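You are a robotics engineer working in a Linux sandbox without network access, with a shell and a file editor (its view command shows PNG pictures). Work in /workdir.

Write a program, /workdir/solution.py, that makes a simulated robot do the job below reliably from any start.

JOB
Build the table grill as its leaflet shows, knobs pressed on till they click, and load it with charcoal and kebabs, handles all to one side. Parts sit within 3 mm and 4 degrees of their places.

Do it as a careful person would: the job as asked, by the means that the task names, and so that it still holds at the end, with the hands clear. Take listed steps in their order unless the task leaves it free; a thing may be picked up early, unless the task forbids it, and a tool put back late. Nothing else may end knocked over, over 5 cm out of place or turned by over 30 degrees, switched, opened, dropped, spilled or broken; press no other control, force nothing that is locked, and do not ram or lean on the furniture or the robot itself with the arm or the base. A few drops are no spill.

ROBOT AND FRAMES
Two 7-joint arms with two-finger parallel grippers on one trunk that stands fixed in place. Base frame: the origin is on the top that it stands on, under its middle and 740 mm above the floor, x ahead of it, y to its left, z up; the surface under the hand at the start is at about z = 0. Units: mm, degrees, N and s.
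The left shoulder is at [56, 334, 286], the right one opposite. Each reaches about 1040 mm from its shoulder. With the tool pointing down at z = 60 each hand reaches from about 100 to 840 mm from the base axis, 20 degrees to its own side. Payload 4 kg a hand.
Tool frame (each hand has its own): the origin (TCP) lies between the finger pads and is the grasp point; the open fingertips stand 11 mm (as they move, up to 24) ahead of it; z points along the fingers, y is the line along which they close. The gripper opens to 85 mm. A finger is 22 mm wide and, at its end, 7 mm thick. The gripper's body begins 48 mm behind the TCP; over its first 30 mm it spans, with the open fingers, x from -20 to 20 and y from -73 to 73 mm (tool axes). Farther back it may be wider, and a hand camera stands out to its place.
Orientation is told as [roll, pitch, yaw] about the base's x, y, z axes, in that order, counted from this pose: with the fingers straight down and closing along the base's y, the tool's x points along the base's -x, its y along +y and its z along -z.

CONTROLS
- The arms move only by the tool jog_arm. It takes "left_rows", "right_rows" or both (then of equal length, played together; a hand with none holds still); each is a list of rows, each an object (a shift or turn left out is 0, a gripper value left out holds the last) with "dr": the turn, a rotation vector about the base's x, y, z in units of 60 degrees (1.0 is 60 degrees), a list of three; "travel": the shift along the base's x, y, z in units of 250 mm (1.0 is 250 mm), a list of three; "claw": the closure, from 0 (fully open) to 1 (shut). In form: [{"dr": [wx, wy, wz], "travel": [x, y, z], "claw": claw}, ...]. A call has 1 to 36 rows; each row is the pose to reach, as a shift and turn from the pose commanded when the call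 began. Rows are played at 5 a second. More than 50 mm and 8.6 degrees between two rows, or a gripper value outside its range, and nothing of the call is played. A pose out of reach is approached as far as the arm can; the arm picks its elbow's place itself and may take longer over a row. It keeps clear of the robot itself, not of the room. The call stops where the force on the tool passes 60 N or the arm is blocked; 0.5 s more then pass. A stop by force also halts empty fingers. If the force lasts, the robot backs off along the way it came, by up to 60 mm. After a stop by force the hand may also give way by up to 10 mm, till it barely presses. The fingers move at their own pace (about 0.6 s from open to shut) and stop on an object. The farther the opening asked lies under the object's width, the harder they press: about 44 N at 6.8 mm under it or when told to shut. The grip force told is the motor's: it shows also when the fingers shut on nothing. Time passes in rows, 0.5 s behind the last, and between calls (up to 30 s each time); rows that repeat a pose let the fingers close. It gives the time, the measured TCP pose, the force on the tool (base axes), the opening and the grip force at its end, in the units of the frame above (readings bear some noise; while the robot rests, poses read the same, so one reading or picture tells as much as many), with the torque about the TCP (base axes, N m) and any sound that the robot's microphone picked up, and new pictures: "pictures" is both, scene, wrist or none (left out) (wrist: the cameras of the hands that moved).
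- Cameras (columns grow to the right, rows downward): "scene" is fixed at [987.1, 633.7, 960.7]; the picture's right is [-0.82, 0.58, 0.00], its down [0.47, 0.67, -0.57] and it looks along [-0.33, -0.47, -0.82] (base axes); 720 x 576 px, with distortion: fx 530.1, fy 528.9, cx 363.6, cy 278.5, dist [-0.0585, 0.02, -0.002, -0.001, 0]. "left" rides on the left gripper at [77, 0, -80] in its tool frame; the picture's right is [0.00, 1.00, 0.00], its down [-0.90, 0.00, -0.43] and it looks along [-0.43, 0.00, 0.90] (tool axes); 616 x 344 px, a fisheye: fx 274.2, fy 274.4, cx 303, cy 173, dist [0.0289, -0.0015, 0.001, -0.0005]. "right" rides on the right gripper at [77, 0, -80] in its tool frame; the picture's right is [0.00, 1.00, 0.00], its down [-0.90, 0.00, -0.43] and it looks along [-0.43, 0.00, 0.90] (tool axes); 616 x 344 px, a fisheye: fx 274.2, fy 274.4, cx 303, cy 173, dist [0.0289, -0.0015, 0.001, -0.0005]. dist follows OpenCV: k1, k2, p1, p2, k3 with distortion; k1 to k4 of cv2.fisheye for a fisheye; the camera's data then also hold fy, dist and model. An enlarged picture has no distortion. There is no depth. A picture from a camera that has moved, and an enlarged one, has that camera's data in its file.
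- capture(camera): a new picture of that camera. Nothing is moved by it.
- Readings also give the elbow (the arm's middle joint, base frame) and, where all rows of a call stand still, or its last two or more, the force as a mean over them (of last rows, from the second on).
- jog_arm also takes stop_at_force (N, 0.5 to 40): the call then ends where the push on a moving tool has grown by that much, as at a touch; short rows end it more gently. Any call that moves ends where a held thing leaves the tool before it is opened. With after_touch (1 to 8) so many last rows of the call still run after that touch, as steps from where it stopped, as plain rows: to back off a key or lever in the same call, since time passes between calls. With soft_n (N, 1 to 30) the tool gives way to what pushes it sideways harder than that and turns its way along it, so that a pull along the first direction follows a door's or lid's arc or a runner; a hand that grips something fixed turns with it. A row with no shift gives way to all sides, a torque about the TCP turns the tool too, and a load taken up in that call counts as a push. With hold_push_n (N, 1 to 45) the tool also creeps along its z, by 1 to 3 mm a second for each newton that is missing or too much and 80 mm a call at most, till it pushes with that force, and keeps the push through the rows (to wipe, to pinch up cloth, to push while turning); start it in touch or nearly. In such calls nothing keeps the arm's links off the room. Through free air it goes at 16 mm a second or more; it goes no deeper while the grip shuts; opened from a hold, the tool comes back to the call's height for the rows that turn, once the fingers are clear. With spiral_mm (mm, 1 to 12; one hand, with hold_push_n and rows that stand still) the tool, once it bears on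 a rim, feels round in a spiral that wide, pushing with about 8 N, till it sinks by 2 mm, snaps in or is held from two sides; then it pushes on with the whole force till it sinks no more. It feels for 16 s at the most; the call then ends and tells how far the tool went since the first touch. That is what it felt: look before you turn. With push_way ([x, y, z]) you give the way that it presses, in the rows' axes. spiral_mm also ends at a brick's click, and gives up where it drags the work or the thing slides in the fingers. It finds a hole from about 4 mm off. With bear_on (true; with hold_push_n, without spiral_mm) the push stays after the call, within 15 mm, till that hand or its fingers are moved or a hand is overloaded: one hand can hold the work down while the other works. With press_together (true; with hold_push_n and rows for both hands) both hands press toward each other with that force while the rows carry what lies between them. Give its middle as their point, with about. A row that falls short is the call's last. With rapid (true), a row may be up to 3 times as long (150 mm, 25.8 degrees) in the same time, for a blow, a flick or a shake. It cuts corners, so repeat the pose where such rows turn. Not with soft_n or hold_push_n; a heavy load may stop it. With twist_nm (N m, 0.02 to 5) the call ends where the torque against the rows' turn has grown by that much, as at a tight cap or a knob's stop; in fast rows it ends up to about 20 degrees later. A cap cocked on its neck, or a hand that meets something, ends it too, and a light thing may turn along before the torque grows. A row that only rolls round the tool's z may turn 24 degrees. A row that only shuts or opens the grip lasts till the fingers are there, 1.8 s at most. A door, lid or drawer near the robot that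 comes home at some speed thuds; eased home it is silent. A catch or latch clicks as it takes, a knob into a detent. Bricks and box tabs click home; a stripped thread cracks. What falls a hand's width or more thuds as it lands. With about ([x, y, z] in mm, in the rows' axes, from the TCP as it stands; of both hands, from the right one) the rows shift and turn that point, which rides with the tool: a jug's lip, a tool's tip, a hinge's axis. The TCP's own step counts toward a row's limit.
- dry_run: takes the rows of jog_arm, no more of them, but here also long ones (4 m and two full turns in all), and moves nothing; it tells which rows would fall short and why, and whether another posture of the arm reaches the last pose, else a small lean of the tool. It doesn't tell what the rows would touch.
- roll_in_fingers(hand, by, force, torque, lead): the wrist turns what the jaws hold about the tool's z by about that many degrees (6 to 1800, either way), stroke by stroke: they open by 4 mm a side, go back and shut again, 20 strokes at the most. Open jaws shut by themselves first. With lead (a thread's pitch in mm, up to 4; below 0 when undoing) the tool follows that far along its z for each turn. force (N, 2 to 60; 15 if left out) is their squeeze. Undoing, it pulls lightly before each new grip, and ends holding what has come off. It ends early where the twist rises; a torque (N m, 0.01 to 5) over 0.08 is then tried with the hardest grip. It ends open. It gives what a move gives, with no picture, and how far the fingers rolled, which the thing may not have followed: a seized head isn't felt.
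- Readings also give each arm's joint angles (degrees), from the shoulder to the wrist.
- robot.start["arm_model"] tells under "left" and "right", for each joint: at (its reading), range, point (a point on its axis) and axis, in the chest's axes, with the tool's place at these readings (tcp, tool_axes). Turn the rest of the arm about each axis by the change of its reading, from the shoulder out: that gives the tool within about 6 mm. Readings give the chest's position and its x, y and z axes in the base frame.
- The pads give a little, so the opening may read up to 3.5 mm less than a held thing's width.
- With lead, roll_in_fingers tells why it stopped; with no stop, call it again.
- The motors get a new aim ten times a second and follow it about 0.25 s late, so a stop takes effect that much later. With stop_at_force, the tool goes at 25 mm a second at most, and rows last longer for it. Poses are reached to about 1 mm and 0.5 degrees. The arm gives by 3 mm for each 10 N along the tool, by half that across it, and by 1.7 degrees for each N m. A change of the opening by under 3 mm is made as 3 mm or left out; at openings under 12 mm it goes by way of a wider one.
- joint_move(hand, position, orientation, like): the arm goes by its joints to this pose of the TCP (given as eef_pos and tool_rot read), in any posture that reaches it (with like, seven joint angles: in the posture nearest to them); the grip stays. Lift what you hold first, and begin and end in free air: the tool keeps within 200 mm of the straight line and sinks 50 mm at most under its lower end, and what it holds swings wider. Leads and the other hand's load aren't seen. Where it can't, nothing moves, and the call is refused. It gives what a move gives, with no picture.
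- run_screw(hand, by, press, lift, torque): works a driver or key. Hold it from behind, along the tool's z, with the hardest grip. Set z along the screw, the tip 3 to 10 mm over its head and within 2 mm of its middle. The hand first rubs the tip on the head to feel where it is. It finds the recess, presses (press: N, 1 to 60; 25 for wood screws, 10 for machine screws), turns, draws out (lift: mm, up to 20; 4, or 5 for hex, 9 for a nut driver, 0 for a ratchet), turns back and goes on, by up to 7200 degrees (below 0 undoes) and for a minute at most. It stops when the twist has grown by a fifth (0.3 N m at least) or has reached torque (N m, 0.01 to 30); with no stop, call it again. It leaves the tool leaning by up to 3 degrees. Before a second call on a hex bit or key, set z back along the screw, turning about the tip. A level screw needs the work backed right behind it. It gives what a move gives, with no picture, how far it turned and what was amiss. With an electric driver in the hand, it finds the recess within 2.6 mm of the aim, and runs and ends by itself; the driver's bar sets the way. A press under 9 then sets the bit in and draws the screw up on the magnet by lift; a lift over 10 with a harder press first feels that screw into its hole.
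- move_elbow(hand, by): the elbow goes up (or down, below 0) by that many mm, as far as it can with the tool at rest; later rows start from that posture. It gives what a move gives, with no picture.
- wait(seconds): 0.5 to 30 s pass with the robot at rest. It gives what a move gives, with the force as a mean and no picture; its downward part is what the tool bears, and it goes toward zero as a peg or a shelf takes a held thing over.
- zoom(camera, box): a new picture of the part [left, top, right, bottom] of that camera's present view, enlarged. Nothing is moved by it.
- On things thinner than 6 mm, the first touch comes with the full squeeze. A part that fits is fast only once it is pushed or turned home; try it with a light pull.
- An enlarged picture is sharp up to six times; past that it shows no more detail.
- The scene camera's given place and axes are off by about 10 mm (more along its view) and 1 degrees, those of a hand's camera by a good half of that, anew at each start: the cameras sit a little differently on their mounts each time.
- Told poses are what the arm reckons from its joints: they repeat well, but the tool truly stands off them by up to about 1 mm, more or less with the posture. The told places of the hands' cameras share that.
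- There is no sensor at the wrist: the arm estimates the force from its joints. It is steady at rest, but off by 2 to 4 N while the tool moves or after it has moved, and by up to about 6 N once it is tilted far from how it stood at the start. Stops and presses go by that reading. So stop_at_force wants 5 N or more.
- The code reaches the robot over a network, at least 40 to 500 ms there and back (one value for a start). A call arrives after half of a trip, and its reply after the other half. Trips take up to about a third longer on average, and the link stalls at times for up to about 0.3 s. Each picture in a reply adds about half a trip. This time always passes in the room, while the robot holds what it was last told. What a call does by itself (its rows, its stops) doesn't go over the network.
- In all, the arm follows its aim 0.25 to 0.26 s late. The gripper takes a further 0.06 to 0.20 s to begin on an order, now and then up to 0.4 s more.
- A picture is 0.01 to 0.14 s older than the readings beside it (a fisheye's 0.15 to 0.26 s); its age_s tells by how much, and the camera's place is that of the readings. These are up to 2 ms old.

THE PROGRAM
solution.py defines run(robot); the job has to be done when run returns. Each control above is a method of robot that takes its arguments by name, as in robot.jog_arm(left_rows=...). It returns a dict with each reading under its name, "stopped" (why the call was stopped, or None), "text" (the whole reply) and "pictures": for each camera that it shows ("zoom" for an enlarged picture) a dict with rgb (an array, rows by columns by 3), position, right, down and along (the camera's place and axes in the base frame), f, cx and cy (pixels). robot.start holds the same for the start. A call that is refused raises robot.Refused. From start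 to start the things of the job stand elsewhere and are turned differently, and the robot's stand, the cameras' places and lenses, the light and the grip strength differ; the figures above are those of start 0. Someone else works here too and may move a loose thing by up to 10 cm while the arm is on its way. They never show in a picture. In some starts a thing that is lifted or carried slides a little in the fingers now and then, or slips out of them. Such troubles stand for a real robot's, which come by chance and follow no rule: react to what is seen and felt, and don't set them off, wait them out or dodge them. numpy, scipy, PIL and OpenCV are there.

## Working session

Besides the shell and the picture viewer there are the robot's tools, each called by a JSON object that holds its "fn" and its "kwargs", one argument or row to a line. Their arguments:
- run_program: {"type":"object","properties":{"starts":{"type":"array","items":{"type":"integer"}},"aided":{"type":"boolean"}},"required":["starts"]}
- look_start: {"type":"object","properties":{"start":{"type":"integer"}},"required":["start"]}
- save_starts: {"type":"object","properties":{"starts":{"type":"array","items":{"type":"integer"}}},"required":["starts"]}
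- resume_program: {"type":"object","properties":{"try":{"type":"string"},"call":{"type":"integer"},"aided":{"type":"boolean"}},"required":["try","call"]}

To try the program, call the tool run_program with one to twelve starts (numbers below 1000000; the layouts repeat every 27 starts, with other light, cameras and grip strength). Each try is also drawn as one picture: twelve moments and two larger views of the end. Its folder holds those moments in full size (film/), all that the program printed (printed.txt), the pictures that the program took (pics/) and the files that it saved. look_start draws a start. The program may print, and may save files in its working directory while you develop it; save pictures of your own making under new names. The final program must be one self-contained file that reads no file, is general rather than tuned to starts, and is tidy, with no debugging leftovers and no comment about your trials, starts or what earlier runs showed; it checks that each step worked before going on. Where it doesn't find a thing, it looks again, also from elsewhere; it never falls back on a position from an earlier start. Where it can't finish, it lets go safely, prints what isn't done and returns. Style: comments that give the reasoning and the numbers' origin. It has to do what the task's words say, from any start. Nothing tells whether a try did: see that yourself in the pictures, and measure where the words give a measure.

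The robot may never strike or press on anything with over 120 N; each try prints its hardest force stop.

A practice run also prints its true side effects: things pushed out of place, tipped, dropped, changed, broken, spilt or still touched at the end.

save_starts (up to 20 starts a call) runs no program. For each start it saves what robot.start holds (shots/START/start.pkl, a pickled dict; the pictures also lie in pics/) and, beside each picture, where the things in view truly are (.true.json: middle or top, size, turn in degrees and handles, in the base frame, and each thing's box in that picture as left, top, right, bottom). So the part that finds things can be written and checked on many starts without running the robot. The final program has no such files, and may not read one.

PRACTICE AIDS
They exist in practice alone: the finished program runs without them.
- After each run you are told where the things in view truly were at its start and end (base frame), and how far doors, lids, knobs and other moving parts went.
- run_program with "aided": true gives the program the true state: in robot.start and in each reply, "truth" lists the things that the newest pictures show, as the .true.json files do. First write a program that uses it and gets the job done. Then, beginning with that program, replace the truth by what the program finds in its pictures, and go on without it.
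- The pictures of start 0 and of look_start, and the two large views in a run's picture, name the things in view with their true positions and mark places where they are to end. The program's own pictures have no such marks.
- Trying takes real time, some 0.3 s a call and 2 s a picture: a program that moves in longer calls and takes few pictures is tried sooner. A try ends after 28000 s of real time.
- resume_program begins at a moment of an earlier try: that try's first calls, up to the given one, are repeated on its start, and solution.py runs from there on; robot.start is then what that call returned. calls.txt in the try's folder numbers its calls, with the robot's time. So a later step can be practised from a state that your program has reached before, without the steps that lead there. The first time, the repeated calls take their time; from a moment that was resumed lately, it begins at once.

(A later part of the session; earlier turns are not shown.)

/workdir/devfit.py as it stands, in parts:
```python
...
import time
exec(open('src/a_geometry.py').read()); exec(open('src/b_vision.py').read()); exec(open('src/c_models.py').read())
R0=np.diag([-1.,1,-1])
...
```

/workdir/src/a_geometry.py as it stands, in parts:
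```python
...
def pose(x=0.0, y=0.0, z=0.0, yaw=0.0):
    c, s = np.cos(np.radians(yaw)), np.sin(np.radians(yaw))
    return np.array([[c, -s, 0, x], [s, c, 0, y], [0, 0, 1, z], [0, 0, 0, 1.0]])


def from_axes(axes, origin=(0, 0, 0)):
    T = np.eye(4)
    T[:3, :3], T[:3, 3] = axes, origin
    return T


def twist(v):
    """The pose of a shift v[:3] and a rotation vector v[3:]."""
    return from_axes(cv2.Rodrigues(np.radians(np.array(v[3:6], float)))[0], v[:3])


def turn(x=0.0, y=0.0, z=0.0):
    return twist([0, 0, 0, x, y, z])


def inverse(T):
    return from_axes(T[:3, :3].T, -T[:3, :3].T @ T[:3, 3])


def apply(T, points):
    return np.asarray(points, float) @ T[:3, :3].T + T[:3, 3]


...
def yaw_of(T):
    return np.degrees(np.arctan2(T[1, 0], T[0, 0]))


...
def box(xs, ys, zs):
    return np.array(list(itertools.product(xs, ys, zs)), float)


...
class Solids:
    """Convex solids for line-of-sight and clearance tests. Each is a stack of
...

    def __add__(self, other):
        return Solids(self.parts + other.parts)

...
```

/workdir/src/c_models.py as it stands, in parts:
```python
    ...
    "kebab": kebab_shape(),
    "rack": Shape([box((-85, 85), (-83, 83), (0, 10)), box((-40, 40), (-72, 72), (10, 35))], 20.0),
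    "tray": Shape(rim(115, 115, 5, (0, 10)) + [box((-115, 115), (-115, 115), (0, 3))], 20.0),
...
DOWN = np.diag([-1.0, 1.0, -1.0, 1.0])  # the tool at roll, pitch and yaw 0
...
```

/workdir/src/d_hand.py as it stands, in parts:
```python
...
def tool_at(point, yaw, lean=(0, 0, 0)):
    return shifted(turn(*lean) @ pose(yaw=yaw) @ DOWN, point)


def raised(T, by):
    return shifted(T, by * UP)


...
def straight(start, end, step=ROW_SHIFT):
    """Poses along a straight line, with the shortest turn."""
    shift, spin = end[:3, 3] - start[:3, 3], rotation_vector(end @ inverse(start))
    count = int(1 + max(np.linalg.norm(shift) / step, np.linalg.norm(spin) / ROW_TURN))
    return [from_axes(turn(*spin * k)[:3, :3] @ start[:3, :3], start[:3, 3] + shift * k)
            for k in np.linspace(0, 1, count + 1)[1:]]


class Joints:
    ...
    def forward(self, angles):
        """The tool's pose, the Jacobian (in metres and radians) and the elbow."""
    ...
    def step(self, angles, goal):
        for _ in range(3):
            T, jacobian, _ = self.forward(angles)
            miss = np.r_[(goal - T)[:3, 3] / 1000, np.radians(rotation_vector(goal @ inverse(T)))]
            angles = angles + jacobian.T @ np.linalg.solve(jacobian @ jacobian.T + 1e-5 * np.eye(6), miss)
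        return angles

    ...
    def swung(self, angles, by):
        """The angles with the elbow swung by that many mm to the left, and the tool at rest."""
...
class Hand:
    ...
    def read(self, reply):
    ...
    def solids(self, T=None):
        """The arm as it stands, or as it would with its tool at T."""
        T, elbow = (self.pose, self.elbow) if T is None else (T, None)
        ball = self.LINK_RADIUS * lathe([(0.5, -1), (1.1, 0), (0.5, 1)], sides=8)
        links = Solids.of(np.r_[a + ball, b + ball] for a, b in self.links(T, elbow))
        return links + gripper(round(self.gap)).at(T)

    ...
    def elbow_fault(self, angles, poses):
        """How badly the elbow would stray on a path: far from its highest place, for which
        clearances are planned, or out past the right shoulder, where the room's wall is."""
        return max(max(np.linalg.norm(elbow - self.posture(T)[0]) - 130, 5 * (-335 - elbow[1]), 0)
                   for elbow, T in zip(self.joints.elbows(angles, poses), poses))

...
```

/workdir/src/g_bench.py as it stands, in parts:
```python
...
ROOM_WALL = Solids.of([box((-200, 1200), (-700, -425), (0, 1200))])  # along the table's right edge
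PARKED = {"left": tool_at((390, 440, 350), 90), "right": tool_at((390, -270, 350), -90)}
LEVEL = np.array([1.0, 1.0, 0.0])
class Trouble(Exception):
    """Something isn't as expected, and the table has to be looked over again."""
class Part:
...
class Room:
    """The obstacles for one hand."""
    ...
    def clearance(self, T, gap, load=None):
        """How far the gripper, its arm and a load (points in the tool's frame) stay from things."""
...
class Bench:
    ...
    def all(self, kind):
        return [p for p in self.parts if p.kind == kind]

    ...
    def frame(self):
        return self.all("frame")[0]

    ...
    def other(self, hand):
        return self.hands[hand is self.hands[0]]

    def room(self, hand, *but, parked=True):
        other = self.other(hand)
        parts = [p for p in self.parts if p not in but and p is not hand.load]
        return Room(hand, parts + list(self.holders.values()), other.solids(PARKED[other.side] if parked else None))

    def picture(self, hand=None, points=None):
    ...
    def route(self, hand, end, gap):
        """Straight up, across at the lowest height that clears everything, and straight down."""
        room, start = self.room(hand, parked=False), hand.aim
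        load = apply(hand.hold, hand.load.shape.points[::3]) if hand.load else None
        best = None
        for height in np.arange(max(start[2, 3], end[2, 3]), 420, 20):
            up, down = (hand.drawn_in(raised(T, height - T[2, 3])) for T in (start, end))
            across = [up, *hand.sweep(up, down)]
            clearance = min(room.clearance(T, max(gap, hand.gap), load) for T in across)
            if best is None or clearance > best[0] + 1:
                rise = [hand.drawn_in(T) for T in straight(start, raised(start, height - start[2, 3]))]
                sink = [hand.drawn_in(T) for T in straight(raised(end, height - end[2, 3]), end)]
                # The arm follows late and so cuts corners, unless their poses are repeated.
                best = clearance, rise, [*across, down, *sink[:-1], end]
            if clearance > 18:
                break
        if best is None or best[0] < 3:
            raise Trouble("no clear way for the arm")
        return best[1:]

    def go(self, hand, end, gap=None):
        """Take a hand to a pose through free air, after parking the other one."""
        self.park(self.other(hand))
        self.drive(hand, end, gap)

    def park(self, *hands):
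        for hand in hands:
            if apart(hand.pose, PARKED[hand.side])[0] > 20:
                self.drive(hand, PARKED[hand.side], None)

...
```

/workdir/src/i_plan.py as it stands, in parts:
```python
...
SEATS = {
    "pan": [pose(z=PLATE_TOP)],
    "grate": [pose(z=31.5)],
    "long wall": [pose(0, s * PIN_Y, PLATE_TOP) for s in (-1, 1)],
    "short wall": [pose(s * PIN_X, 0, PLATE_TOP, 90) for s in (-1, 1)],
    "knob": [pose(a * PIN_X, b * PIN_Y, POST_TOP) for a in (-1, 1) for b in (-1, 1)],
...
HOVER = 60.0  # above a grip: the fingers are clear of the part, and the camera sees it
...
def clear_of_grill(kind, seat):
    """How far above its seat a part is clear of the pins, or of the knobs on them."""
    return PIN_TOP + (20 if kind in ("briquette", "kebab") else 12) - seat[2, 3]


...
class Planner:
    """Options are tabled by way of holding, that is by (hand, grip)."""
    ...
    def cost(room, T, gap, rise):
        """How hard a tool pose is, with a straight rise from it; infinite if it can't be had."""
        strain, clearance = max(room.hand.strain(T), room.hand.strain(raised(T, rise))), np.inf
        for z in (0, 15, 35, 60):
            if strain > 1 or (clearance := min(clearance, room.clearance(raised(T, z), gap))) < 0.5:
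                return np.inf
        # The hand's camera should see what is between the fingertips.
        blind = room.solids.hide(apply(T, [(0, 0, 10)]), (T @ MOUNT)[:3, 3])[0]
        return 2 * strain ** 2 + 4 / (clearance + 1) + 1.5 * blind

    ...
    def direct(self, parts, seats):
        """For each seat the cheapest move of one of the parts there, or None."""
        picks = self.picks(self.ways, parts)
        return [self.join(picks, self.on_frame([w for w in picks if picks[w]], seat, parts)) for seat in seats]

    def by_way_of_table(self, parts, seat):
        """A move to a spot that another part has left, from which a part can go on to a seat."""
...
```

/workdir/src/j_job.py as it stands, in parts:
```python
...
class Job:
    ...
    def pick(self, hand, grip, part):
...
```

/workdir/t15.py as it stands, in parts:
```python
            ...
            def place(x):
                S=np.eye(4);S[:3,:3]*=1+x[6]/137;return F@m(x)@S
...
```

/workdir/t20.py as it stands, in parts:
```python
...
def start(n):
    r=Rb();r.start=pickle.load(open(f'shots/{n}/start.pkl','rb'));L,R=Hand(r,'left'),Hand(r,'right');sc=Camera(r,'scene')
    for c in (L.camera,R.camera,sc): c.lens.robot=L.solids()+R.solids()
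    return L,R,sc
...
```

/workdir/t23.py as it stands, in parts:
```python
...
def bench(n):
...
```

```bash
cd /workdir && cut -c1-230 runs/014_start0/dev.log | grep -v " ~ " | sed -n '/PICK knob/,$p' | head -50; cut -c1-230 runs/014_start1/dev.log | grep -v "find [lskb]" | tail -32; ls runs/014_start0/fits | tail
```

```text
138 PICK knob left [698.0 148.1 0.0 | 120.0 0.0] lean 6 w 25 cpu 44
141    locate 0.5 [0.3 0.3 0.0] 0.90/40 across 0.85
142    play l [9.0]   err [-0.1 0.5 -0.3] F [-1.1 1.1 1.4] M [-0.2 -0.3 -0.2] gap 42.1
143    locate 0.2 [-0.0 -0.2 0.0] 1.00/40 across 0.85
144    play l {}   err [-0.1 0.2 0.1] F [-1.3 1.1 1.4] M [-0.2 -0.3 -0.1] gap 25.0
144    picked; moved [0.3 0.1 0.0 0.0 0.0 0.0] 1.00/40
144    to [125.0 -65.0 109.0 | -30.0 0.0]
147    measure in hand [-1.0 -0.1 0.3 -0.0 0.9 -0.0] F [-0.7 -0.4 -0.7] frame [0.6 1.0 0.1 -0.1] 1.00/40 0.67/64 1.00/15 0.88/352 
149    play l [9.0]   err [0.2 -0.1 3.5] F [-0.8 1.7 5.7] M [0.4 0.6 1.3] gap 25.0
152    play l {}   err [0.1 0.0 0.2] F [-1.5 1.3 0.2] M [-1.3 -3.5 -0.8] gap 0.0
154    play l [9.0] stop=stopped in row 1 (left hand): the force on the tool changed by as much  err [0.7 0.4 9.7] F [-1.4 0.6 2.5] M [-0.5 -1.3 1.0] gap 0.0
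155    play l [35, [0, 0, -1]]  snap err [-0.3 -0.2 -1.7] F [-12.6 1.4 34.5] M [2.2 1.3 0.7] gap 0.0
158    measure SEATED [-0.1 0.1 0.5 -0.1 0.2 0.0] frame [-0.6 0.4 0.1 -0.0] 1.00/32 0.62/56 1.00/40 0.89/363 
158 PICK knob left [705.4 97.7 0.0 | 120.0 0.0] lean 6 w 25 cpu 51
160    locate 0.8 [0.7 0.4 0.0] 0.90/40 across 0.83
161    play l [9.0]   err [-0.4 -0.1 0.0] F [-0.6 1.9 2.1] M [-2.4 -0.4 1.7] gap 42.5
162    locate 0.5 [-0.5 -0.1 0.0] 1.00/40 across 0.85
163    play l {}   err [-0.0 -0.2 0.3] F [-0.9 1.8 2.3] M [-2.4 -0.5 1.7] gap 24.2
163    picked; moved [0.2 0.3 0.0 0.0 0.0 0.0] 1.00/40
163    to [-125.0 -65.0 109.0 | 120.0 0.0]
166    measure in hand [-0.2 -0.3 0.2 0.1 1.4 -0.0] F [-0.2 0.3 0.1] frame [0.4 1.4 -0.1 -0.1] 1.00/29 0.60/82 1.00/27 0.70/398 
168    play l [9.0] stop=stopped in row 1 (left hand): the force on the tool changed by as much  err [0.4 0.8 12.0] F [-0.6 2.4 0.9] M [-1.6 0.3 -3.0] gap 23.0
171 TROUBLE in measure the frame isn't where it was 1.00/26 0.26/94 0.95/22 0.47/386 0.47
171    aside [705.1 97.8 0.0 | 120.0 0.0]
173    play l [9.0]   err [-0.0 -0.6 1.5] F [-2.0 1.1 4.0] M [-0.4 -1.7 -0.9] gap 23.0
194 find kebab +0.58/0.94[679.8 336.6 4.0 -3.9] +0.55/0.95[690.9 504.4 4.0 -3.8] +0.57/0.91[683.7 392.6 4.0 -3.9] +0.54/0.93[687.2 448.2 4.0 -3.6] 0.58/0.70
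194 find briquette +0.61/0.96[661.4 39.4 0.0 9.3] +0.54/0.94[725.0 -65.1 0.0 38.2] +0.48/0.95[805.7 -66.0 0.0 39.7] +0.47/0.93[780.5 93.4 0.0 53.1] +0.43/0.96[799.0 181.3 0.0 61.8] 0.29/0.26
194 find knob +0.63/0.98[400.5 128.3 0.0 60.0] +0.50/0.98[704.8 96.7 0.0 0.0] +0.47/1.00[750.3 260.8 0.0 0.0]
194 PICK knob left [704.8 96.7 0.0 | -150.0 0.0] lean 6 w 25 cpu 62
196    locate 0.1 [0.1 -0.0 0.0] 0.93/40 across 0.78
197    play l [9.0]   err [-0.4 -0.5 -0.2] F [0.0 1.3 0.7] M [-0.9 -0.6 -1.6] gap 42.1
198    locate 0.2 [-0.0 0.2 0.0] 0.97/40 across 0.95
199    play l {}   err [-0.2 -0.4 0.5] F [0.2 1.1 0.6] M [-0.9 -0.5 -1.6] gap 23.0
199    picked; moved [0.1 0.2 0.0 0.0 0.0 0.0] 0.97/40
199    to [-125.0 -65.0 109.0 | -30.0 0.0]
202 TROUBLE in measure the frame isn't where it was 1.00/26 0.39/132 1.00/23 0.48/392 0.43
202    aside [704.8 96.5 0.0 | -150.0 0.0]
204    play l [9.0]   err [0.2 -0.0 1.4] F [-1.3 0.3 3.3] M [0.6 -1.4 0.1] gap 23.0
210    swing left [201.0 227.9 669.0] -> [166.7 299.1 692.0] fault 49 -> 0 tool [0.3 -0.2 -0.5 0.0 0.0 0.0]
227 find kebab +0.57/0.97[690.6 504.3 4.0 -3.9] +0.62/0.93[683.9 392.7 4.0 -4.0] +0.62/0.92[680.0 336.7 4.0 -4.0] +0.58/0.95[687.0 448.4 4.0 -4.0] 0.57/0.72
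227 find briquette +0.61/1.00[661.7 38.9 0.0 10.6] +0.52/0.99[724.3 -64.8 0.0 38.8] +0.54/0.97[781.2 92.4 0.0 55.0] +0.52/0.99[799.7 180.5 0.0 63.9] +0.50/0.99[804.2 -66.4 0.0 40.6] 0.30/0.41
227 find knob +0.52/1.00[750.4 259.9 0.0 30.0] +0.48/0.98[400.5 128.7 0.0 0.0] +0.43/1.00[705.4 96.8 0.0 30.0]
227 PICK knob left [705.4 96.8 0.0 | -150.0 0.0] lean 6 w 25 cpu 74
229    locate 0.2 [0.0 -0.2 0.0] 0.93/40 across 0.85
230    play l [9.0]   err [0.7 0.3 0.3] F [0.0 0.7 0.1] M [-0.2 0.1 0.2] gap 41.7
231    locate 0.8 [-0.2 0.8 0.0] 0.97/40 across 0.95
232    play l {}   err [-0.2 -0.1 -0.1] F [-0.1 1.1 -0.6] M [-0.8 0.1 -1.3] gap 23.0
232    picked; moved [-0.2 0.5 0.0 0.0 0.0 0.0] 0.97/40
232    to [-125.0 -65.0 109.0 | -30.0 0.0]
235 TROUBLE in measure the frame isn't where it was 1.00/25 0.37/132 0.96/23 0.47/392 0.42
 62    play r [9.0]   err [0.9 0.1 2.5] F [-1.5 0.7 2.9] M [-1.6 -2.4 0.9] gap 2.9
 66    measure SEATED [0.4 -0.9 0.4 -0.0 0.1 0.0] frame [-0.1 0.6 0.3 -0.0] 1.00/103 0.86/181 1.00/136 0.91/683 
 66 PICK grate left [473.3 390.0 0.0 | 100.2 0.0] lean 0 w 3 cpu 31
 69    locate 3.8 [3.0 2.2 0.0] 1.00/120 across 1.00
 70    play l [9.0]   err [-0.6 -0.2 -0.6] F [-1.9 0.1 -0.6] M [0.3 -1.7 1.0] gap 22.0
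 71    locate 0.4 [0.4 0.1 -0.0] 0.99/88 across 1.00
 72    play l {}   err [-0.2 -0.4 -0.1] F [-1.1 -0.8 -1.1] M [1.1 -0.4 1.6] gap 2.9
 72    picked; moved [3.4 2.3 0.0 0.0 0.0 0.0] 0.99/88
 72    to [0.0 0.0 31.5 | 0.0 0.0]
 73       ~ iron coal grate [554.0 88.0 143.0 91.0 1.0]
 75    measure in hand [-0.6 -0.4 1.2 -0.8 -0.1 0.0] F [-1.2 -0.8 -5.0] frame [-0.4 1.7 0.2 0.1] 0.99/92 0.97/130 0.82/120 0.89/559 
 76       ~ iron coal grate [553.0 88.0 139.0 91.0 0.0]
 77       ~ iron coal grate [553.0 88.0 45.0 91.0 0.0]
 77    play l [9.0]   err [0.0 0.2 2.0] F [-0.3 1.7 0.4] M [-2.6 0.1 1.0] gap 3.2
 81    measure SEATED [-0.1 0.1 0.4 -0.0 0.1 -0.2] frame [0.2 0.4 0.3 0.0] 0.98/119 0.85/248 0.66/136 0.90/673 
 81 PICK long wall left [464.0 -225.5 10.0 | 91.0 0.0] lean 18 w 3 cpu 33
 83    locate 2.5 [-1.3 1.7 0.1] 0.94/221 across 0.91
 84    play l [9.0]   err [0.2 -0.2 0.1] F [-1.1 1.4 -0.3] M [-2.1 2.4 1.0] gap 22.0
 85    locate 0.1 [-0.0 0.1 -0.0] 0.97/159 across 0.99
 86    play l {}   err [-0.0 -0.4 0.5] F [-0.9 1.7 -0.4] M [-3.1 2.6 0.8] gap 2.9
 86    picked; moved [-1.3 1.9 0.0 0.0 0.0 0.1] 0.97/159
 86    to [0.0 -65.0 17.5 | 0.0 0.0]
 86 TROUBLE in drive no clear way for the arm 0.97/159 0.99
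 86    aside [462.1 -226.9 10.0 | 91.2 0.0]
 87       ~ long grill wall [463.0 -225.0 115.0 91.0 0.0]
 88    play l [9.0]   err [0.4 -0.7 1.6] F [-0.6 1.7 -0.7] M [-5.9 1.4 0.9] gap 2.9
 90 TROUBLE in drive no clear way for the arm 0.97/159 0.99
 90 TROUBLE in drive no clear way for the arm 0.97/159 0.99
 90 TROUBLE in drive no clear way for the arm 0.97/159 0.99
 90 TROUBLE in drive no clear way for the arm 0.97/159 0.99
 90 TROUBLE in drive no clear way for the arm 0.97/159 0.99
 90 TROUBLE in drive no clear way for the arm 0.97/159 0.99
0199_pick.jpg
0202_trouble.jpg
0232_pick.jpg
0235_trouble.jpg
0265_pick.jpg
0268_trouble.jpg
0296_pick.jpg
0299_trouble.jpg
0327_pick.jpg
0330_trouble.jpg
```

```bash
cd /workdir && python - <<'E'
import cv2,numpy as np
f=['runs/014_start0/fits/'+n for n in ('0158_seated.jpg','0166_held.jpg','0171_trouble.jpg')]
ims=[cv2.imread(x) for x in f]
W=max(i.shape[1] for i in ims)
cv2.imwrite('view/a.png',np.vstack([np.pad(i,((0,0),(0,W-i.shape[1]),(0,0))) for i in ims]))
E
grep " ~ " runs/014_start0/dev.log | tail -12
```

```text
 87       ~ long grill wall [588.0 104.0 177.0 95.0 0.0]
 90       ~ long grill wall [589.0 104.0 171.0 94.0 0.0]
 91       ~ long grill wall [588.0 104.0 63.0 94.0 0.0]
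101       ~ long grill wall [459.0 95.0 177.0 94.0 0.0]
104       ~ long grill wall [459.0 94.0 172.0 94.0 0.0]
105       ~ long grill wall [459.0 94.0 63.0 94.0 0.0]
115       ~ short grill wall [516.0 224.0 177.0 -176.0 0.0]
118       ~ short grill wall [514.0 223.0 170.0 -176.0 0.0]
119       ~ short grill wall [513.0 224.0 63.0 -176.0 0.0]
130       ~ short grill wall [532.0 -25.0 176.0 -176.0 0.0]
133       ~ short grill wall [533.0 -25.0 170.0 -176.0 0.0]
134       ~ short grill wall [533.0 -25.0 63.0 -176.0 0.0]
```

View /workdir/view/a.png

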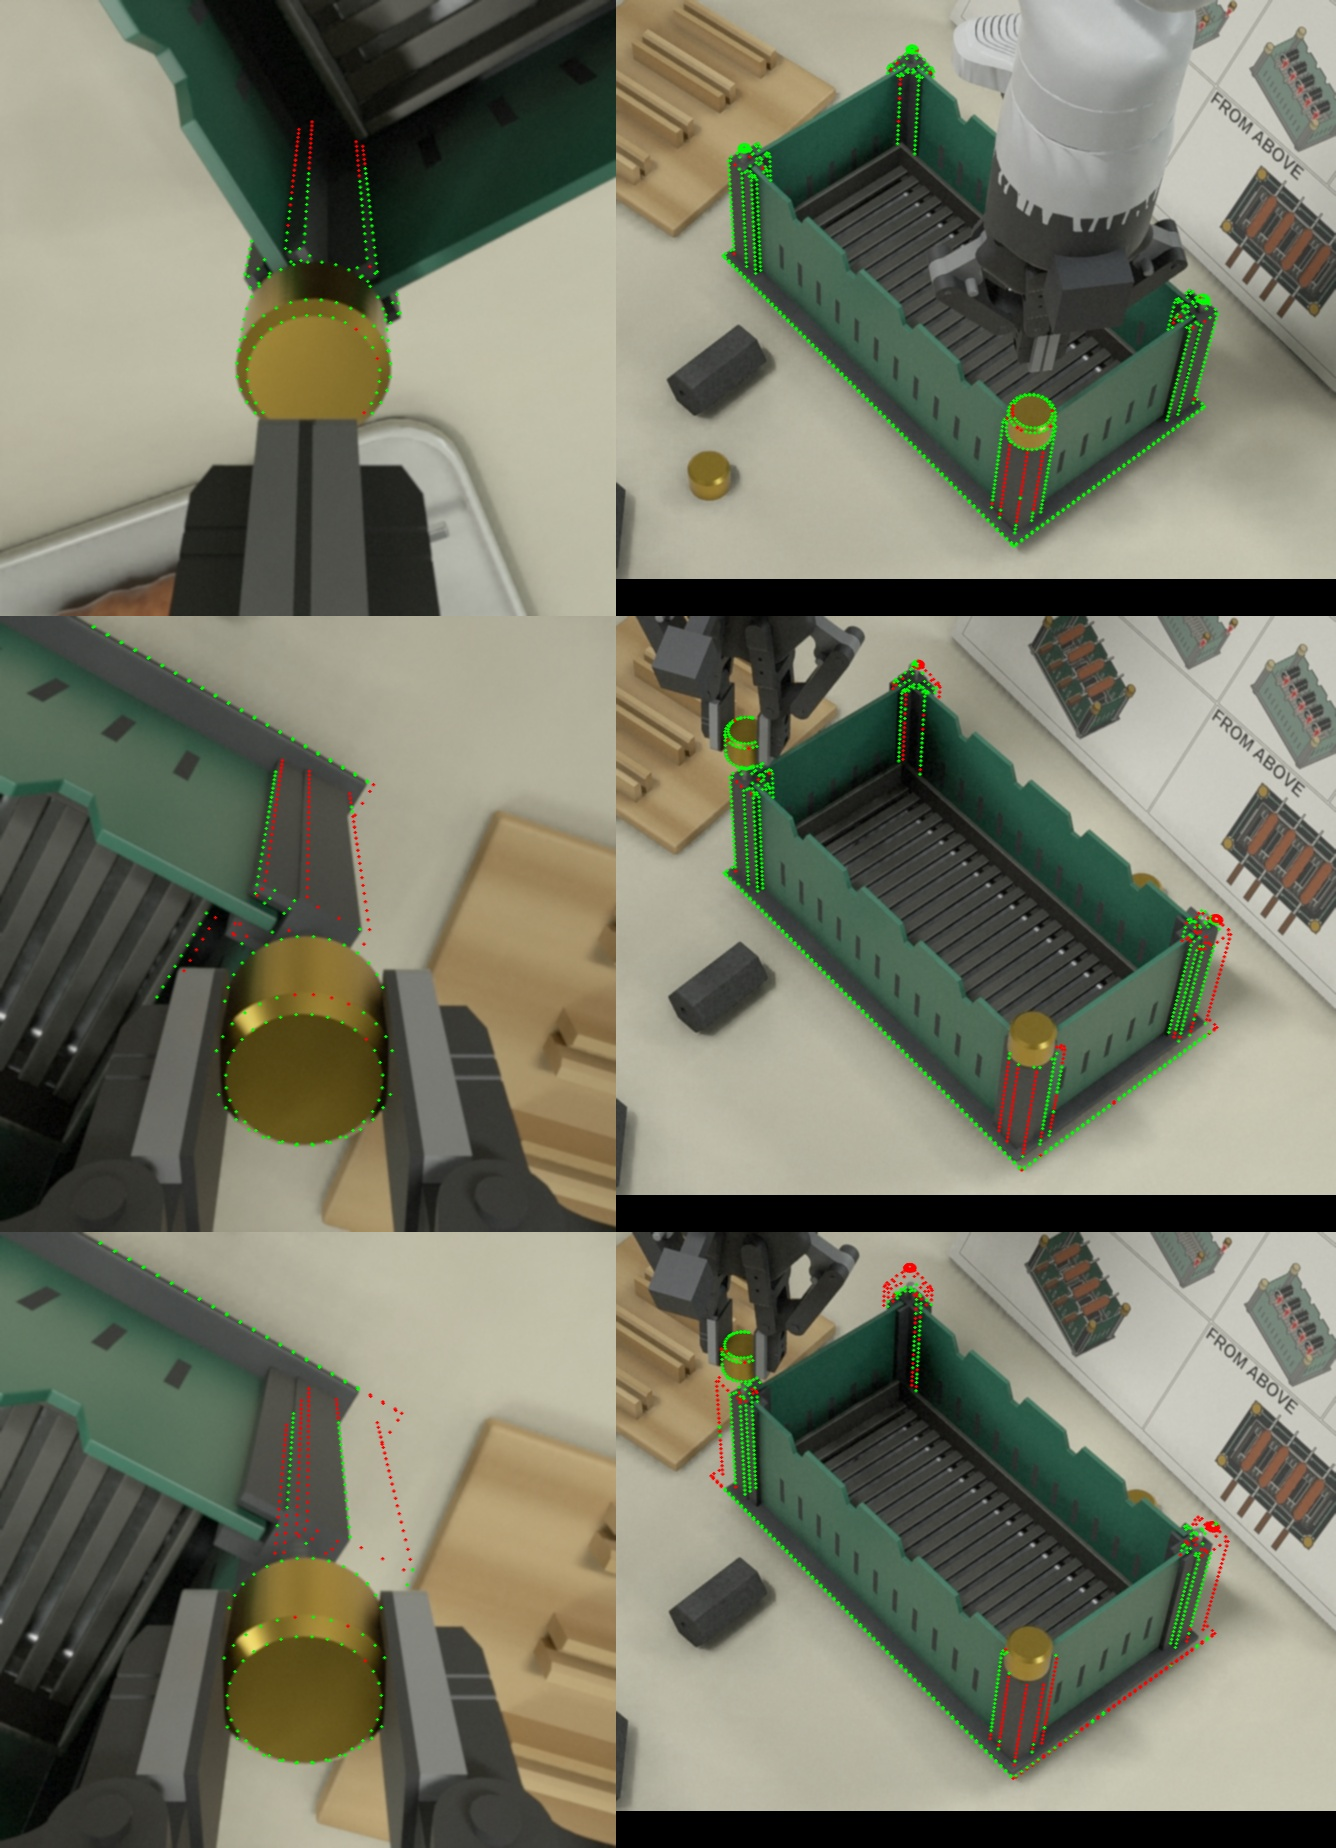

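```bash
cd /workdir && python - <<'E'
from dv import *
F=pose(524,100,0,94.1)@turn(.03,.02,0)
for i in range(34):
    T=F@twist([.1,.1,0,.01,.01,.05]);F=T@inverse(F)@F
    if i%4==1: print(i,np.linalg.det(F[:3,:3])-1)
E
python - <<'E'
p='/workdir/src/a_geometry.py';s=open(p).read()
s=s.replace('''def inverse(T):
    return from_axes(T[:3, :3].T, -T[:3, :3].T @ T[:3, 3])
''','''inverse = np.linalg.inv  # a mere transpose would let rounding errors grow with each update
''')
open(p,'w').write(s)
E
cat t23.py
```

```text
1 -7.771561172376096e-16
5 -5.873079800267078e-14
9 -4.7559733928892456e-12
13 -3.852358432254732e-10
17 -3.120408942347552e-08
21 -2.52752808749257e-06
25 -0.00020470907805958394
29 -0.016446389514352844
33 -0.7389997077457366
from dv import *
from t20 import start,Rb
def bench(n):
    r=Rb();r.start=pickle.load(open(f'shots/{n}/start.pkl','rb'));b=Bench(r)
    if os.path.exists(f'dev/layout{n}.pkl'): b.parts=[Part(k,T) for k,T in pickle.load(open(f'dev/layout{n}.pkl','rb'))]
    else:
        th={}
        for f in glob.glob(f'shots/{n}/pics/*.true.json'):
            for t in json.load(open(f))['things']:
                if kind_of(t['name']): th[tuple(t['centre'])]=true_pose(t)
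        b.parts=[Part(k,T) for k,T in th.values()]
        Survey(b).find_leaflet([b.scene.lens],[])
    Survey(b).find_holders()
    return b
if __name__=='__main__':
  for n in map(int,sys.argv[1:]):
    b=bench(n);t0=time.time();o=''
    for kind,seats in SEATS.items():
        seats=list(seats);o+=' | '+kind[:2];pl=Planner(b,kind)
        if kind=='knob' and not b.all('knob'):
            for s in seats: p=Part('knob',b.frame.pose@s);p.seat=s;b.parts.append(p)
            continue
        if kind=='kebab':
            loose=b.all(kind)
            seats=min(([s@pose(yaw=a) for s in seats] for a in (0,180)),key=lambda ss:sum(m.cost if m else 20 for m in pl.direct(loose,ss)))
        while seats:
            loose=[p for p in b.all(kind) if p.seat is None]
            if not loose: break
            ms=[m for m in pl.direct(loose,seats) if m]
            if not ms:
                m=pl.by_way_of_table(loose,seats[0])
                if not m: o+=' NONE'+str([(p.pose[:2,3].round(),round(yaw_of(p.pose))) for p in loose]).replace('array','');break
                o+=' (%s%.1f)'%(m.hand.side[0],m.cost);m.pick.item.pose=m.place.item;continue
            m=max(ms,key=lambda m:m.cost);p=m.pick.item
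            o+=' %s%.1f'%(m.hand.side[0],m.cost)
            if p.pose[2,3]<2: b.vacated.append(p.pose[:2,3])
            p.pose=b.frame.pose@m.place.item;p.seat=m.place.item;seats=[s for s in seats if s is not p.seat]
    print(n,'%.0fs'%(time.time()-t0),o,flush=True)
```

```bash
cd /workdir && python - <<'E'
p='src/a_geometry.py';s=open(p).read()
s=s.replace('''    def __add__(self, other):''','''    def grown(self, by):
        return Solids((planes - [0, 0, 0, by], middle, radius + 2 * by) for planes, middle, radius in self.parts)

    def __add__(self, other):''')
open(p,'w').write(s)
p='src/g_bench.py';s=open(p).read()
s=s.replace('''        return Room(hand, parts + list(self.holders.values()), other.solids(PARKED[other.side] if parked else None))
''','''        # The elbows' places are known only roughly, so the other arm gets a wide berth.
        return Room(hand, parts + list(self.holders.values()), other.solids(PARKED[other.side]).grown(20))
''').replace("def room(self, hand, *but, parked=True):","def room(self, hand, *but):").replace("self.room(hand, parked=False)","self.room(hand)")
s=s.replace('''        if best is None or best[0] < 3:
            raise Trouble("no clear way for the arm")
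''','')
s=s.replace("np.arange(max(start[2, 3], end[2, 3]), 420, 20)","max(start[2, 3], end[2, 3]) + np.arange(0, 320, 20)")
s=s.replace('"right": tool_at((390, -270, 350), -90)','"right": tool_at((270, -280, 350), -90)')
open(p,'w').write(s)
p='src/i_plan.py';s=open(p).read()
s=s.replace("for z in (0, 15, 35, 60):","for z in (0, 15, 35, 60, 130):")
open(p,'w').write(s)
p='src/c_models.py';s=open(p).read()
s=s.replace("box((-40, 40), (-72, 72), (10, 35))","box((-60, 60), (-72, 72), (10, 24))")
open(p,'w').write(s)
E
cat > t27.py <<'E'
from t23 import *
def fake(b,log):
    def travel(h,poses,gap=None):
        path=[h.aim]
        for T in poses: path+=straight(path[-1],T)
        for T in path[1:]:
            h.angles=h.joints.step(h.angles,T);log['ey']=min(log.get('ey',0),h.joints.forward(h.angles)[2][1])
        h.pose=h.aim=poses[-1];h.elbow=h.joints.forward(h.angles)[2];h.roll=180+h.roll_sense*np.degrees(h.angles[6])
        if gap is not None: h.gap=gap
        if h.load: h.load.pose=h.pose@h.hold
        return True
    def swing(h,poses):
        options=[h.joints.swung(h.angles,by) for by in (0,40,-40,80,-80,120,-120,170,-170)]
        h.angles=min(options,key=lambda a:h.elbow_fault(a,poses[1:]));log['sw']=log.get('sw',0)+1
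        log['fault']=max(log.get('fault',0),h.elbow_fault(h.angles,poses[1:]))
    Hand.travel=travel;Hand.swing_elbow=swing
    r0=Bench.__dict__.get('route0') or Bench.route;Bench.route0=r0
    def route(b,h,end,gap):
        a,c=r0(b,h,end,gap);room=b.room(h);load=apply(h.hold,h.load.shape.points[::3]) if h.load else None
        top=max(T[2,3] for T in c)
        cl=min(room.clearance(T,max(gap,h.gap),load) for T in c if T[2,3]>top-1)
        if cl<8: log.setdefault('tight',[]).append((h.side[0],h.load and h.load.kind,round(cl),h.aim[:3,3].round().tolist(),end[:3,3].round().tolist(),round(top)))
        return a,c
    Bench.route=route
def sim(n):
    b=bench(n);t0=time.time();o='';log={};fake(b,log);b.park(*b.hands)
    for kind,seats in SEATS.items():
        seats=list(seats);o+=' | '+kind[:2];pl=Planner(b,kind)
        if kind=='knob' and not b.all('knob'):
            for s in seats: p=Part('knob',b.frame.pose@s);p.seat=s;b.parts.append(p)
            continue
        if kind=='kebab':
            loose=b.all(kind)
            seats=min(([s@pose(yaw=a) for s in seats] for a in (0,180)),key=lambda ss:sum(m.cost if m else 20 for m in pl.direct(loose,ss)))
        while seats:
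            loose=[p for p in b.all(kind) if p.seat is None]
            if not loose: break
            ms=[m for m in pl.direct(loose,seats) if m]
            m=max(ms,key=lambda m:m.cost) if ms else pl.by_way_of_table(loose,seats[0])
            if not m: o+=' NONE'+str([(p.pose[:2,3].round(),round(yaw_of(p.pose))) for p in loose]).replace('array','');break
            o+=(' %s%.1f' if ms else ' (%s%.1f)')%(m.hand.side[0],m.cost);p=m.pick.item;h=m.hand
            p.pose=p.pose@m.pick.turned;at=p.pose@m.grip.tool
            b.go(h,raised(at,HOVER),m.grip.opening);h.travel([at],m.grip.width);h.load,h.hold=p,inverse(m.grip.tool)
            if p.pose[2,3]<2: b.vacated.append(p.pose[:2,3])
            at=(b.frame.pose if ms else np.eye(4))@m.place.item@m.place.turned@m.grip.tool
            b.go(h,raised(at,clear_of_grill(kind,m.place.item) if ms else HOVER));h.travel([at]);h.load=None;h.travel([raised(at,HOVER)],m.grip.parting)
            if ms: p.seat=m.place.item;seats=[s for s in seats if s is not p.seat]
    b.park(*b.hands)
    print(n,'%.0fs'%(time.time()-t0),o,'\n     ',{k:(round(v) if np.isscalar(v) else v) for k,v in log.items()},flush=True)
if __name__=='__main__':
    for n in map(int,sys.argv[1:]): sim(n)
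E
(OMP_NUM_THREADS=1 python t27.py $(seq 0 2 26) > /tmp/a.txt 2>&1 &) ; OMP_NUM_THREADS=1 python t27.py $(seq 1 2 26) > /tmp/b.txt 2>&1; sleep 15; cat /tmp/a.txt /tmp/b.txt | cut -c1-420
```

```text
0 24s  | pa r1.7 | gr l1.1 | lo l0.6 l0.6 | sh l0.9 r0.7 | kn | br r3.0 l3.0 l2.2 (l3.1) l1.5 (l3.5) l1.5 | ke l2.5 l2.7 l1.3 l1.8 
      {'ey': -338, 'sw': 4, 'fault': 15}
2 22s  | pa r2.7 | gr l1.1 | lo l1.2 r0.8 | sh r1.0 r0.3 | kn | br r2.0 l2.1 l1.7 l2.2 (l3.2) l1.5 | ke l2.5 l2.5 l1.4 l1.5 
      {'ey': -337, 'sw': 5, 'fault': 46}
4 34s  | pa r1.7 | gr l1.1 | lo l1.2 r0.8 | sh l1.6 r0.7 | kn | br l3.1 l2.4 (l3.0) l1.5 (l3.3) l1.5 (l3.4) l1.5 | ke l2.3 l2.4 l1.2 l1.4 
      {'ey': -337, 'sw': 5, 'fault': 51}
6 22s  | pa r3.7 | gr l1.1 | lo l0.9 r0.8 | sh r1.4 r0.3 | kn | br r2.6 r2.4 l2.6 (l3.3) l1.5 (l3.4) l1.5 | ke l2.7 l2.8 l1.5 l1.7 
      {'ey': -348, 'sw': 5, 'fault': 42}
8 36s  | pa r1.7 | gr l1.1 | lo l0.4 l0.5 | sh l0.5 l0.5 | kn l1.2 l1.3 l1.6 r1.9 | br l2.4 l2.1 l2.6 r2.6 (l4.0) l1.5 | ke l2.2 l2.2 l1.4 l1.5 
      {'ey': -341, 'sw': 6, 'fault': 37}
10 21s  | pa r1.7 | gr l1.1 | lo l0.6 l0.6 | sh l0.9 r0.7 | kn | br r2.5 l2.7 l1.9 l5.3 (l3.1) l1.5 | ke l2.4 l2.5 l1.3 l1.4 
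      {'ey': -364, 'sw': 5, 'fault': 35}
12 19s  | pa r1.8 | gr l1.1 | lo l0.7 r0.8 | sh r1.8 r0.3 | kn | br r2.3 l2.4 l1.6 r4.6 (l4.5) l1.6 | ke l2.4 l2.4 l1.2 l1.4 
      {'ey': -368, 'sw': 7, 'fault': 23}
14 32s  | pa r1.7 | gr l1.1 | lo l0.8 r0.8 | sh r1.4 r0.3 | kn | br l3.3 r4.7 (l4.1) l1.5 (l3.4) l1.5 (l3.7) l1.5 | ke l2.6 l2.7 l1.4 l1.6 
      {'ey': -338, 'sw': 3, 'fault': 0}
16 28s  | pa r1.7 | gr l1.1 | lo l0.5 l0.6 | sh l0.9 r0.7 | kn | br l2.0 l4.8 (l3.2) l1.5 (l3.6) l1.5 (l3.8) l1.5 | ke l2.8 l3.0 l1.5 l1.8 
      {'ey': -346, 'sw': 4, 'fault': 56}
18 17s  | pa r1.7 | gr l1.1 | lo l0.6 r0.7 | sh l1.1 r0.7 | kn | br l2.1 l2.0 l2.2 r4.0 l4.3 | ke l2.5 l2.6 l1.4 l1.6 
      {'ey': -357, 'sw': 7, 'fault': 85}
20 23s  | pa r3.3 | gr l1.1 | lo l0.6 r0.8 | sh r1.4 r0.3 | kn | br r2.1 l2.3 r3.0 l3.4 (l3.6) l1.5 | ke l2.4 l2.4 l1.2 l1.5 
      {'ey': -363, 'sw': 9, 'fault': 40}
22 41s  | pa r1.9 | gr l1.1 | lo l2.0 r0.8 | sh r2.0 r0.3 | kn l1.4 l1.3 r1.5 l2.7 | br l1.8 l1.9 l3.9 (l3.6) l1.5 (l4.8) l1.5 | ke l4.2 l4.5 l1.9 l2.2 
      {'ey': -354, 'sw': 5, 'fault': 80}
24 67s  | pa r2.8 | gr l1.1 | lo r0.9 r0.3 | sh r1.1 r0.3 | kn r1.3 r1.1 l1.3 l1.1 | br l1.5 l1.6 r2.0 (r3.2) r1.5 (r3.8) r1.5 | ke l2.3 l2.0 l1.2 l1.5 
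      {'ey': -352, 'sw': 7, 'fault': 50}
26 49s  | pa r1.9 | gr l1.1 | lo l0.8 r0.8 | sh r0.9 r0.3 | kn r1.3 r0.9 r0.9 r1.3 | br l2.5 l1.5 r2.8 r4.0 (l3.9) l2.1 | ke l2.0 l2.1 l1.2 l1.5 
      {'ey': -349, 'sw': 7, 'fault': 67, 'tight': [('r', 'pan', 5, [716.0, -303.0, 31.0], [472.0, 66.0, 163.0], 463)]}
1 25s  | pa r1.7 | gr l1.1 | lo l0.6 r0.7 | sh l1.2 r0.7 | kn | br l2.2 l2.1 r3.3 (r3.5) r1.7 (l4.0) l1.5 | ke l2.5 l2.5 l1.4 l1.4 
      {'ey': -363, 'sw': 6, 'fault': 9}
3 41s  | pa r1.8 | gr l1.1 | lo l0.6 r0.8 | sh r1.4 r0.3 | kn l1.4 l1.0 l1.1 l1.1 | br l1.5 l1.8 r3.1 l3.6 l4.0 | ke l2.5 l2.5 l1.4 l1.4 
      {'ey': -356, 'sw': 6, 'fault': 58}
5 25s  | pa r1.7 | gr l1.1 | lo l0.6 r0.7 | sh l1.0 l0.7 | kn | br l1.7 r2.8 l3.1 (l3.0) l1.5 (l4.4) l1.5 | ke l2.2 l2.0 l1.2 l1.3 
      {'ey': -336, 'sw': 7, 'fault': 41}
7 53s  | pa r1.9 | gr l1.1 | lo l1.0 r0.8 | sh r1.3 r0.3 | kn l1.4 l1.2 r1.8 l3.2 | br l2.1 (l3.2) l1.5 (l3.3) l1.5 (l3.6) l1.5 NONE[(([678., -10.]), 150)] | ke l2.5 l2.4 l1.2 l1.8 
      {'ey': -366, 'sw': 4, 'fault': 25}
9 19s  | pa r1.8 | gr l1.1 | lo l1.1 r0.8 | sh r2.3 r0.3 | kn | br l2.2 l2.8 l3.8 r3.9 (l4.0) l1.5 | ke l2.5 l2.5 l1.4 l1.5 
      {'ey': -364, 'sw': 6, 'fault': 61}
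11 27s  | pa r3.5 | gr l1.1 | lo l0.8 r0.8 | sh r1.9 r0.3 | kn | br r2.2 l2.2 l3.0 (l3.6) l1.5 (l3.6) l1.6 | ke l2.4 l2.4 l1.2 l1.4 
      {'ey': -344, 'sw': 6, 'fault': 58}
13 49s  | pa r1.7 | gr l1.1 | lo l0.8 r0.7 | sh r1.0 r0.3 | kn r1.3 r1.2 l1.4 l1.4 | br l2.3 l2.9 r5.1 (r3.9) r1.8 (l4.0) l1.5 | ke l1.9 l1.9 l1.4 l1.4 
      {'ey': -361, 'sw': 7, 'fault': 28}
15 35s  | pa r1.7 | gr l1.1 | lo l0.6 r0.8 | sh r1.4 r0.3 | kn l1.4 l1.2 l1.4 r5.1 | br l2.1 l1.8 l2.1 l2.9 l4.3 | ke l2.5 l2.5 l1.2 l1.7 
      {'ey': -348, 'sw': 6, 'fault': 64}
17 32s  | pa r3.0 | gr l1.1 | lo l0.6 r0.8 | sh r1.5 r0.3 | kn | br l2.1 l3.2 (l3.4) l1.5 (l3.9) l1.5 (l4.1) l1.5 | ke l2.5 l2.5 l1.4 l1.4 
      {'ey': -342, 'sw': 6, 'fault': 33}
19 46s  | pa r2.6 | gr l1.1 | lo r0.8 r0.3 | sh r1.4 r0.3 | kn r1.2 r0.9 r1.2 r1.3 | br r1.6 l1.9 l3.0 l3.1 (l3.1) l1.5 | ke l2.1 l2.2 l1.2 l1.5 
      {'ey': -355, 'sw': 3, 'fault': 101}
21 20s  | pa r1.7 | gr l1.1 | lo l0.7 r0.7 | sh r0.9 r0.3 | kn | br l2.2 l2.4 r2.7 l4.2 (l3.1) l1.5 | ke l2.5 l2.5 l1.4 l1.4 
      {'ey': -368, 'sw': 6, 'fault': 39}
23 46s  | pa r1.7 | gr l1.1 | lo l0.5 l0.9 | sh r1.9 r0.3 | kn l1.3 l0.9 l1.4 l2.1 | br r3.2 l3.0 r3.3 (l3.6) l1.5 (l4.1) l1.5 | ke l2.6 l2.6 l1.4 l1.6 
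      {'ey': -340, 'sw': 5, 'fault': 24}
25 20s  | pa r5.0 | gr l1.1 | lo l0.8 r0.8 | sh r1.3 r0.3 | kn | br l2.1 l2.0 l2.8 r4.0 (l4.0) l1.5 | ke l2.5 l2.6 l1.4 l1.5 
      {'ey': -372, 'sw': 7, 'fault': 39}
```

```bash
cd /workdir && cat > t28.py <<'E'
from t27 import *
import t27
f0=t27.fake
def fk(b,log):
    f0(b,log);tr=Hand.travel;sw=Hand.swing_elbow
    def travel(h,poses,gap=None):
        log['ey']=0;a=h.aim;e0=h.elbow;r=tr(h,poses,gap)
        if log['ey']<-345: print('   ey',round(log['ey']),e0.round(),a[:3,3].round(),round(yaw_of(a@DOWN)),'->',poses[-1][:3,3].round(),round(yaw_of(poses[-1]@DOWN)),h.elbow.round())
        return r
    def swing(h,poses):
        log['fault']=0;sw(h,poses)
        if log['fault']>25: print('   fault',h.side,round(log['fault']),h.aim[:3,3].round(),round(yaw_of(h.aim@DOWN)),'->',poses[-1][:3,3].round(),round(yaw_of(poses[-1]@DOWN)))
    Hand.travel=travel;Hand.swing_elbow=swing
t27.fake=fk
for n in map(int,sys.argv[1:]): sim(n)
E
(OMP_NUM_THREADS=1 python t28.py 25 18 12 > /tmp/a.txt 2>&1 &) ; OMP_NUM_THREADS=1 python t28.py 19 21 > /tmp/b.txt 2>&1; sleep 5; cat /tmp/a.txt /tmp/b.txt | cut -c1-200
python - <<'E'
from t23 import *
b=bench(7)
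for p in b.parts+list(b.holders.values()): print(p.kind,p.pose[:3,3].round(),round(yaw_of(p.pose)))
E
```

```text
   ey -372 [ 178. -372.  688.] [ 425. -181.  337.] 0 -> [ 425. -181.  350.] 0 [ 177. -372.  688.]
   fault right 39 [ 270. -280.  350.] -90 -> [ 715. -301.   90.] -90
25 20s  | pa r5.0 | gr l1.1 | lo l0.8 r0.8 | sh r1.3 r0.3 | kn | br l2.1 l2.0 l2.8 r4.0 (l4.0) l1.5 | ke l2.5 l2.6 l1.4 l1.5 
      {'ey': 0, 'fault': 0, 'sw': 7}
   ey -357 [ 206. -357.  680.] [ 430. -161.  272.] 0 -> [ 430. -161.  350.] 0 [ 185. -355.  687.]
   fault right 85 [503.  80. 350.] -90 -> [ 270. -280.  350.] -90
   ey -352 [ 293. -140.  581.] [503.  80. 350.] -90 -> [ 270. -280.  350.] -90 [ -43. -271.  689.]
   fault right 66 [ 270. -280.  350.] -90 -> [ 396. -246.  162.] 93
   ey -352 [ -43. -271.  689.] [ 270. -280.  350.] -90 -> [ 396. -246.  162.] 93 [ 183. -329.  688.]
   fault right 36 [550. -45. 350.] 180 -> [ 270. -280.  350.] -90
   fault right 65 [550.  75. 350.] 90 -> [ 270. -280.  350.] -90
   ey -348 [ 283. -183.  611.] [550.  75. 350.] 90 -> [ 270. -280.  350.] -90 [ -42. -297.  693.]
18 17s  | pa r1.7 | gr l1.1 | lo l0.6 r0.7 | sh l1.1 r0.7 | kn | br l2.1 l2.0 l2.2 r4.0 l4.3 | ke l2.5 l2.6 l1.4 l1.6 
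      {'ey': 0, 'fault': 65, 'sw': 7}
   ey -368 [ 186. -369.  685.] [ 420. -190.  265.] 0 -> [ 420. -190.  350.] 0 [ 160. -366.  693.]
12 20s  | pa r1.8 | gr l1.1 | lo l0.7 r0.8 | sh r1.8 r0.3 | kn | br r2.3 l2.4 l1.6 r4.6 (l4.5) l1.6 | ke l2.4 l2.4 l1.2 l1.4 
      {'ey': 0, 'fault': 0, 'sw': 7}
   fault right 52 [ 270. -280.  350.] -90 -> [ 730. -242.   91.] 89
   ey -350 [ -41. -308.  693.] [ 270. -280.  350.] -90 -> [ 730. -242.   91.] 89 [ 427. -274.  484.]
   fault right 27 [513.  52. 350.] -104 -> [ 270. -280.  350.] -90
   fault right 101 [495. 148. 350.] -104 -> [ 270. -280.  350.] -90
   ey -355 [ 320. -123.  544.] [495. 148. 350.] -104 -> [ 270. -280.  350.] -90 [ -43. -260.  688.]
19 48s  | pa r2.6 | gr l1.1 | lo r0.8 r0.3 | sh r1.4 r0.3 | kn r1.2 r0.9 r1.2 r1.3 | br r1.6 l1.9 l3.0 l3.1 (l3.1) l1.5 | ke l2.1 l2.2 l1.2 l1.5 
      {'ey': 0, 'fault': 101, 'sw': 3}
   ey -368 [ 181. -369.  687.] [ 417. -196.  264.] 0 -> [ 417. -196.  350.] 0 [ 154. -366.  695.]
   fault right 37 [ 270. -280.  350.] -90 -> [ 717. -266.   90.] 88
   fault right 39 [495.  56. 350.] -89 -> [ 270. -280.  350.] -90
21 20s  | pa r1.7 | gr l1.1 | lo l0.7 r0.7 | sh r0.9 r0.3 | kn | br l2.2 l2.4 r2.7 l4.2 (l3.1) l1.5 | ke l2.5 l2.5 l1.4 l1.4 
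      {'ey': 0, 'fault': 0, 'sw': 6}
frame [554.  63.   0.] 90
leaflet [356.  31.   9.] -2
long wall [ 545. -252.   10.] 84
long wall [ 504. -247.   10.] 84
short wall [ 587. -256.   10.] 83
short wall [ 629. -261.   10.] 84
grate [405. 386.   0.] 11
pan [ 752. -243.    0.] 104
kebab [672. 331.   4.] -6
kebab [689. 498.   4.] -6
kebab [677. 387.   4.] -6
kebab [683. 443.   4.] -6
briquette [678. -10.   0.] 150
briquette [775.   6.   0.] 18
briquette [734. 160.   0.] 7
briquette [684.  88.   0.] 161
briquette [800. 103.   0.] 165
knob [404.  71.   0.] 30
knob [436. 223.   0.] 0
knob [666. 165.   0.] 90
knob [ 645. -108.    0.] 60
rack [ 566. -254.    0.] 84
tray [700. 413.   0.] -6
```

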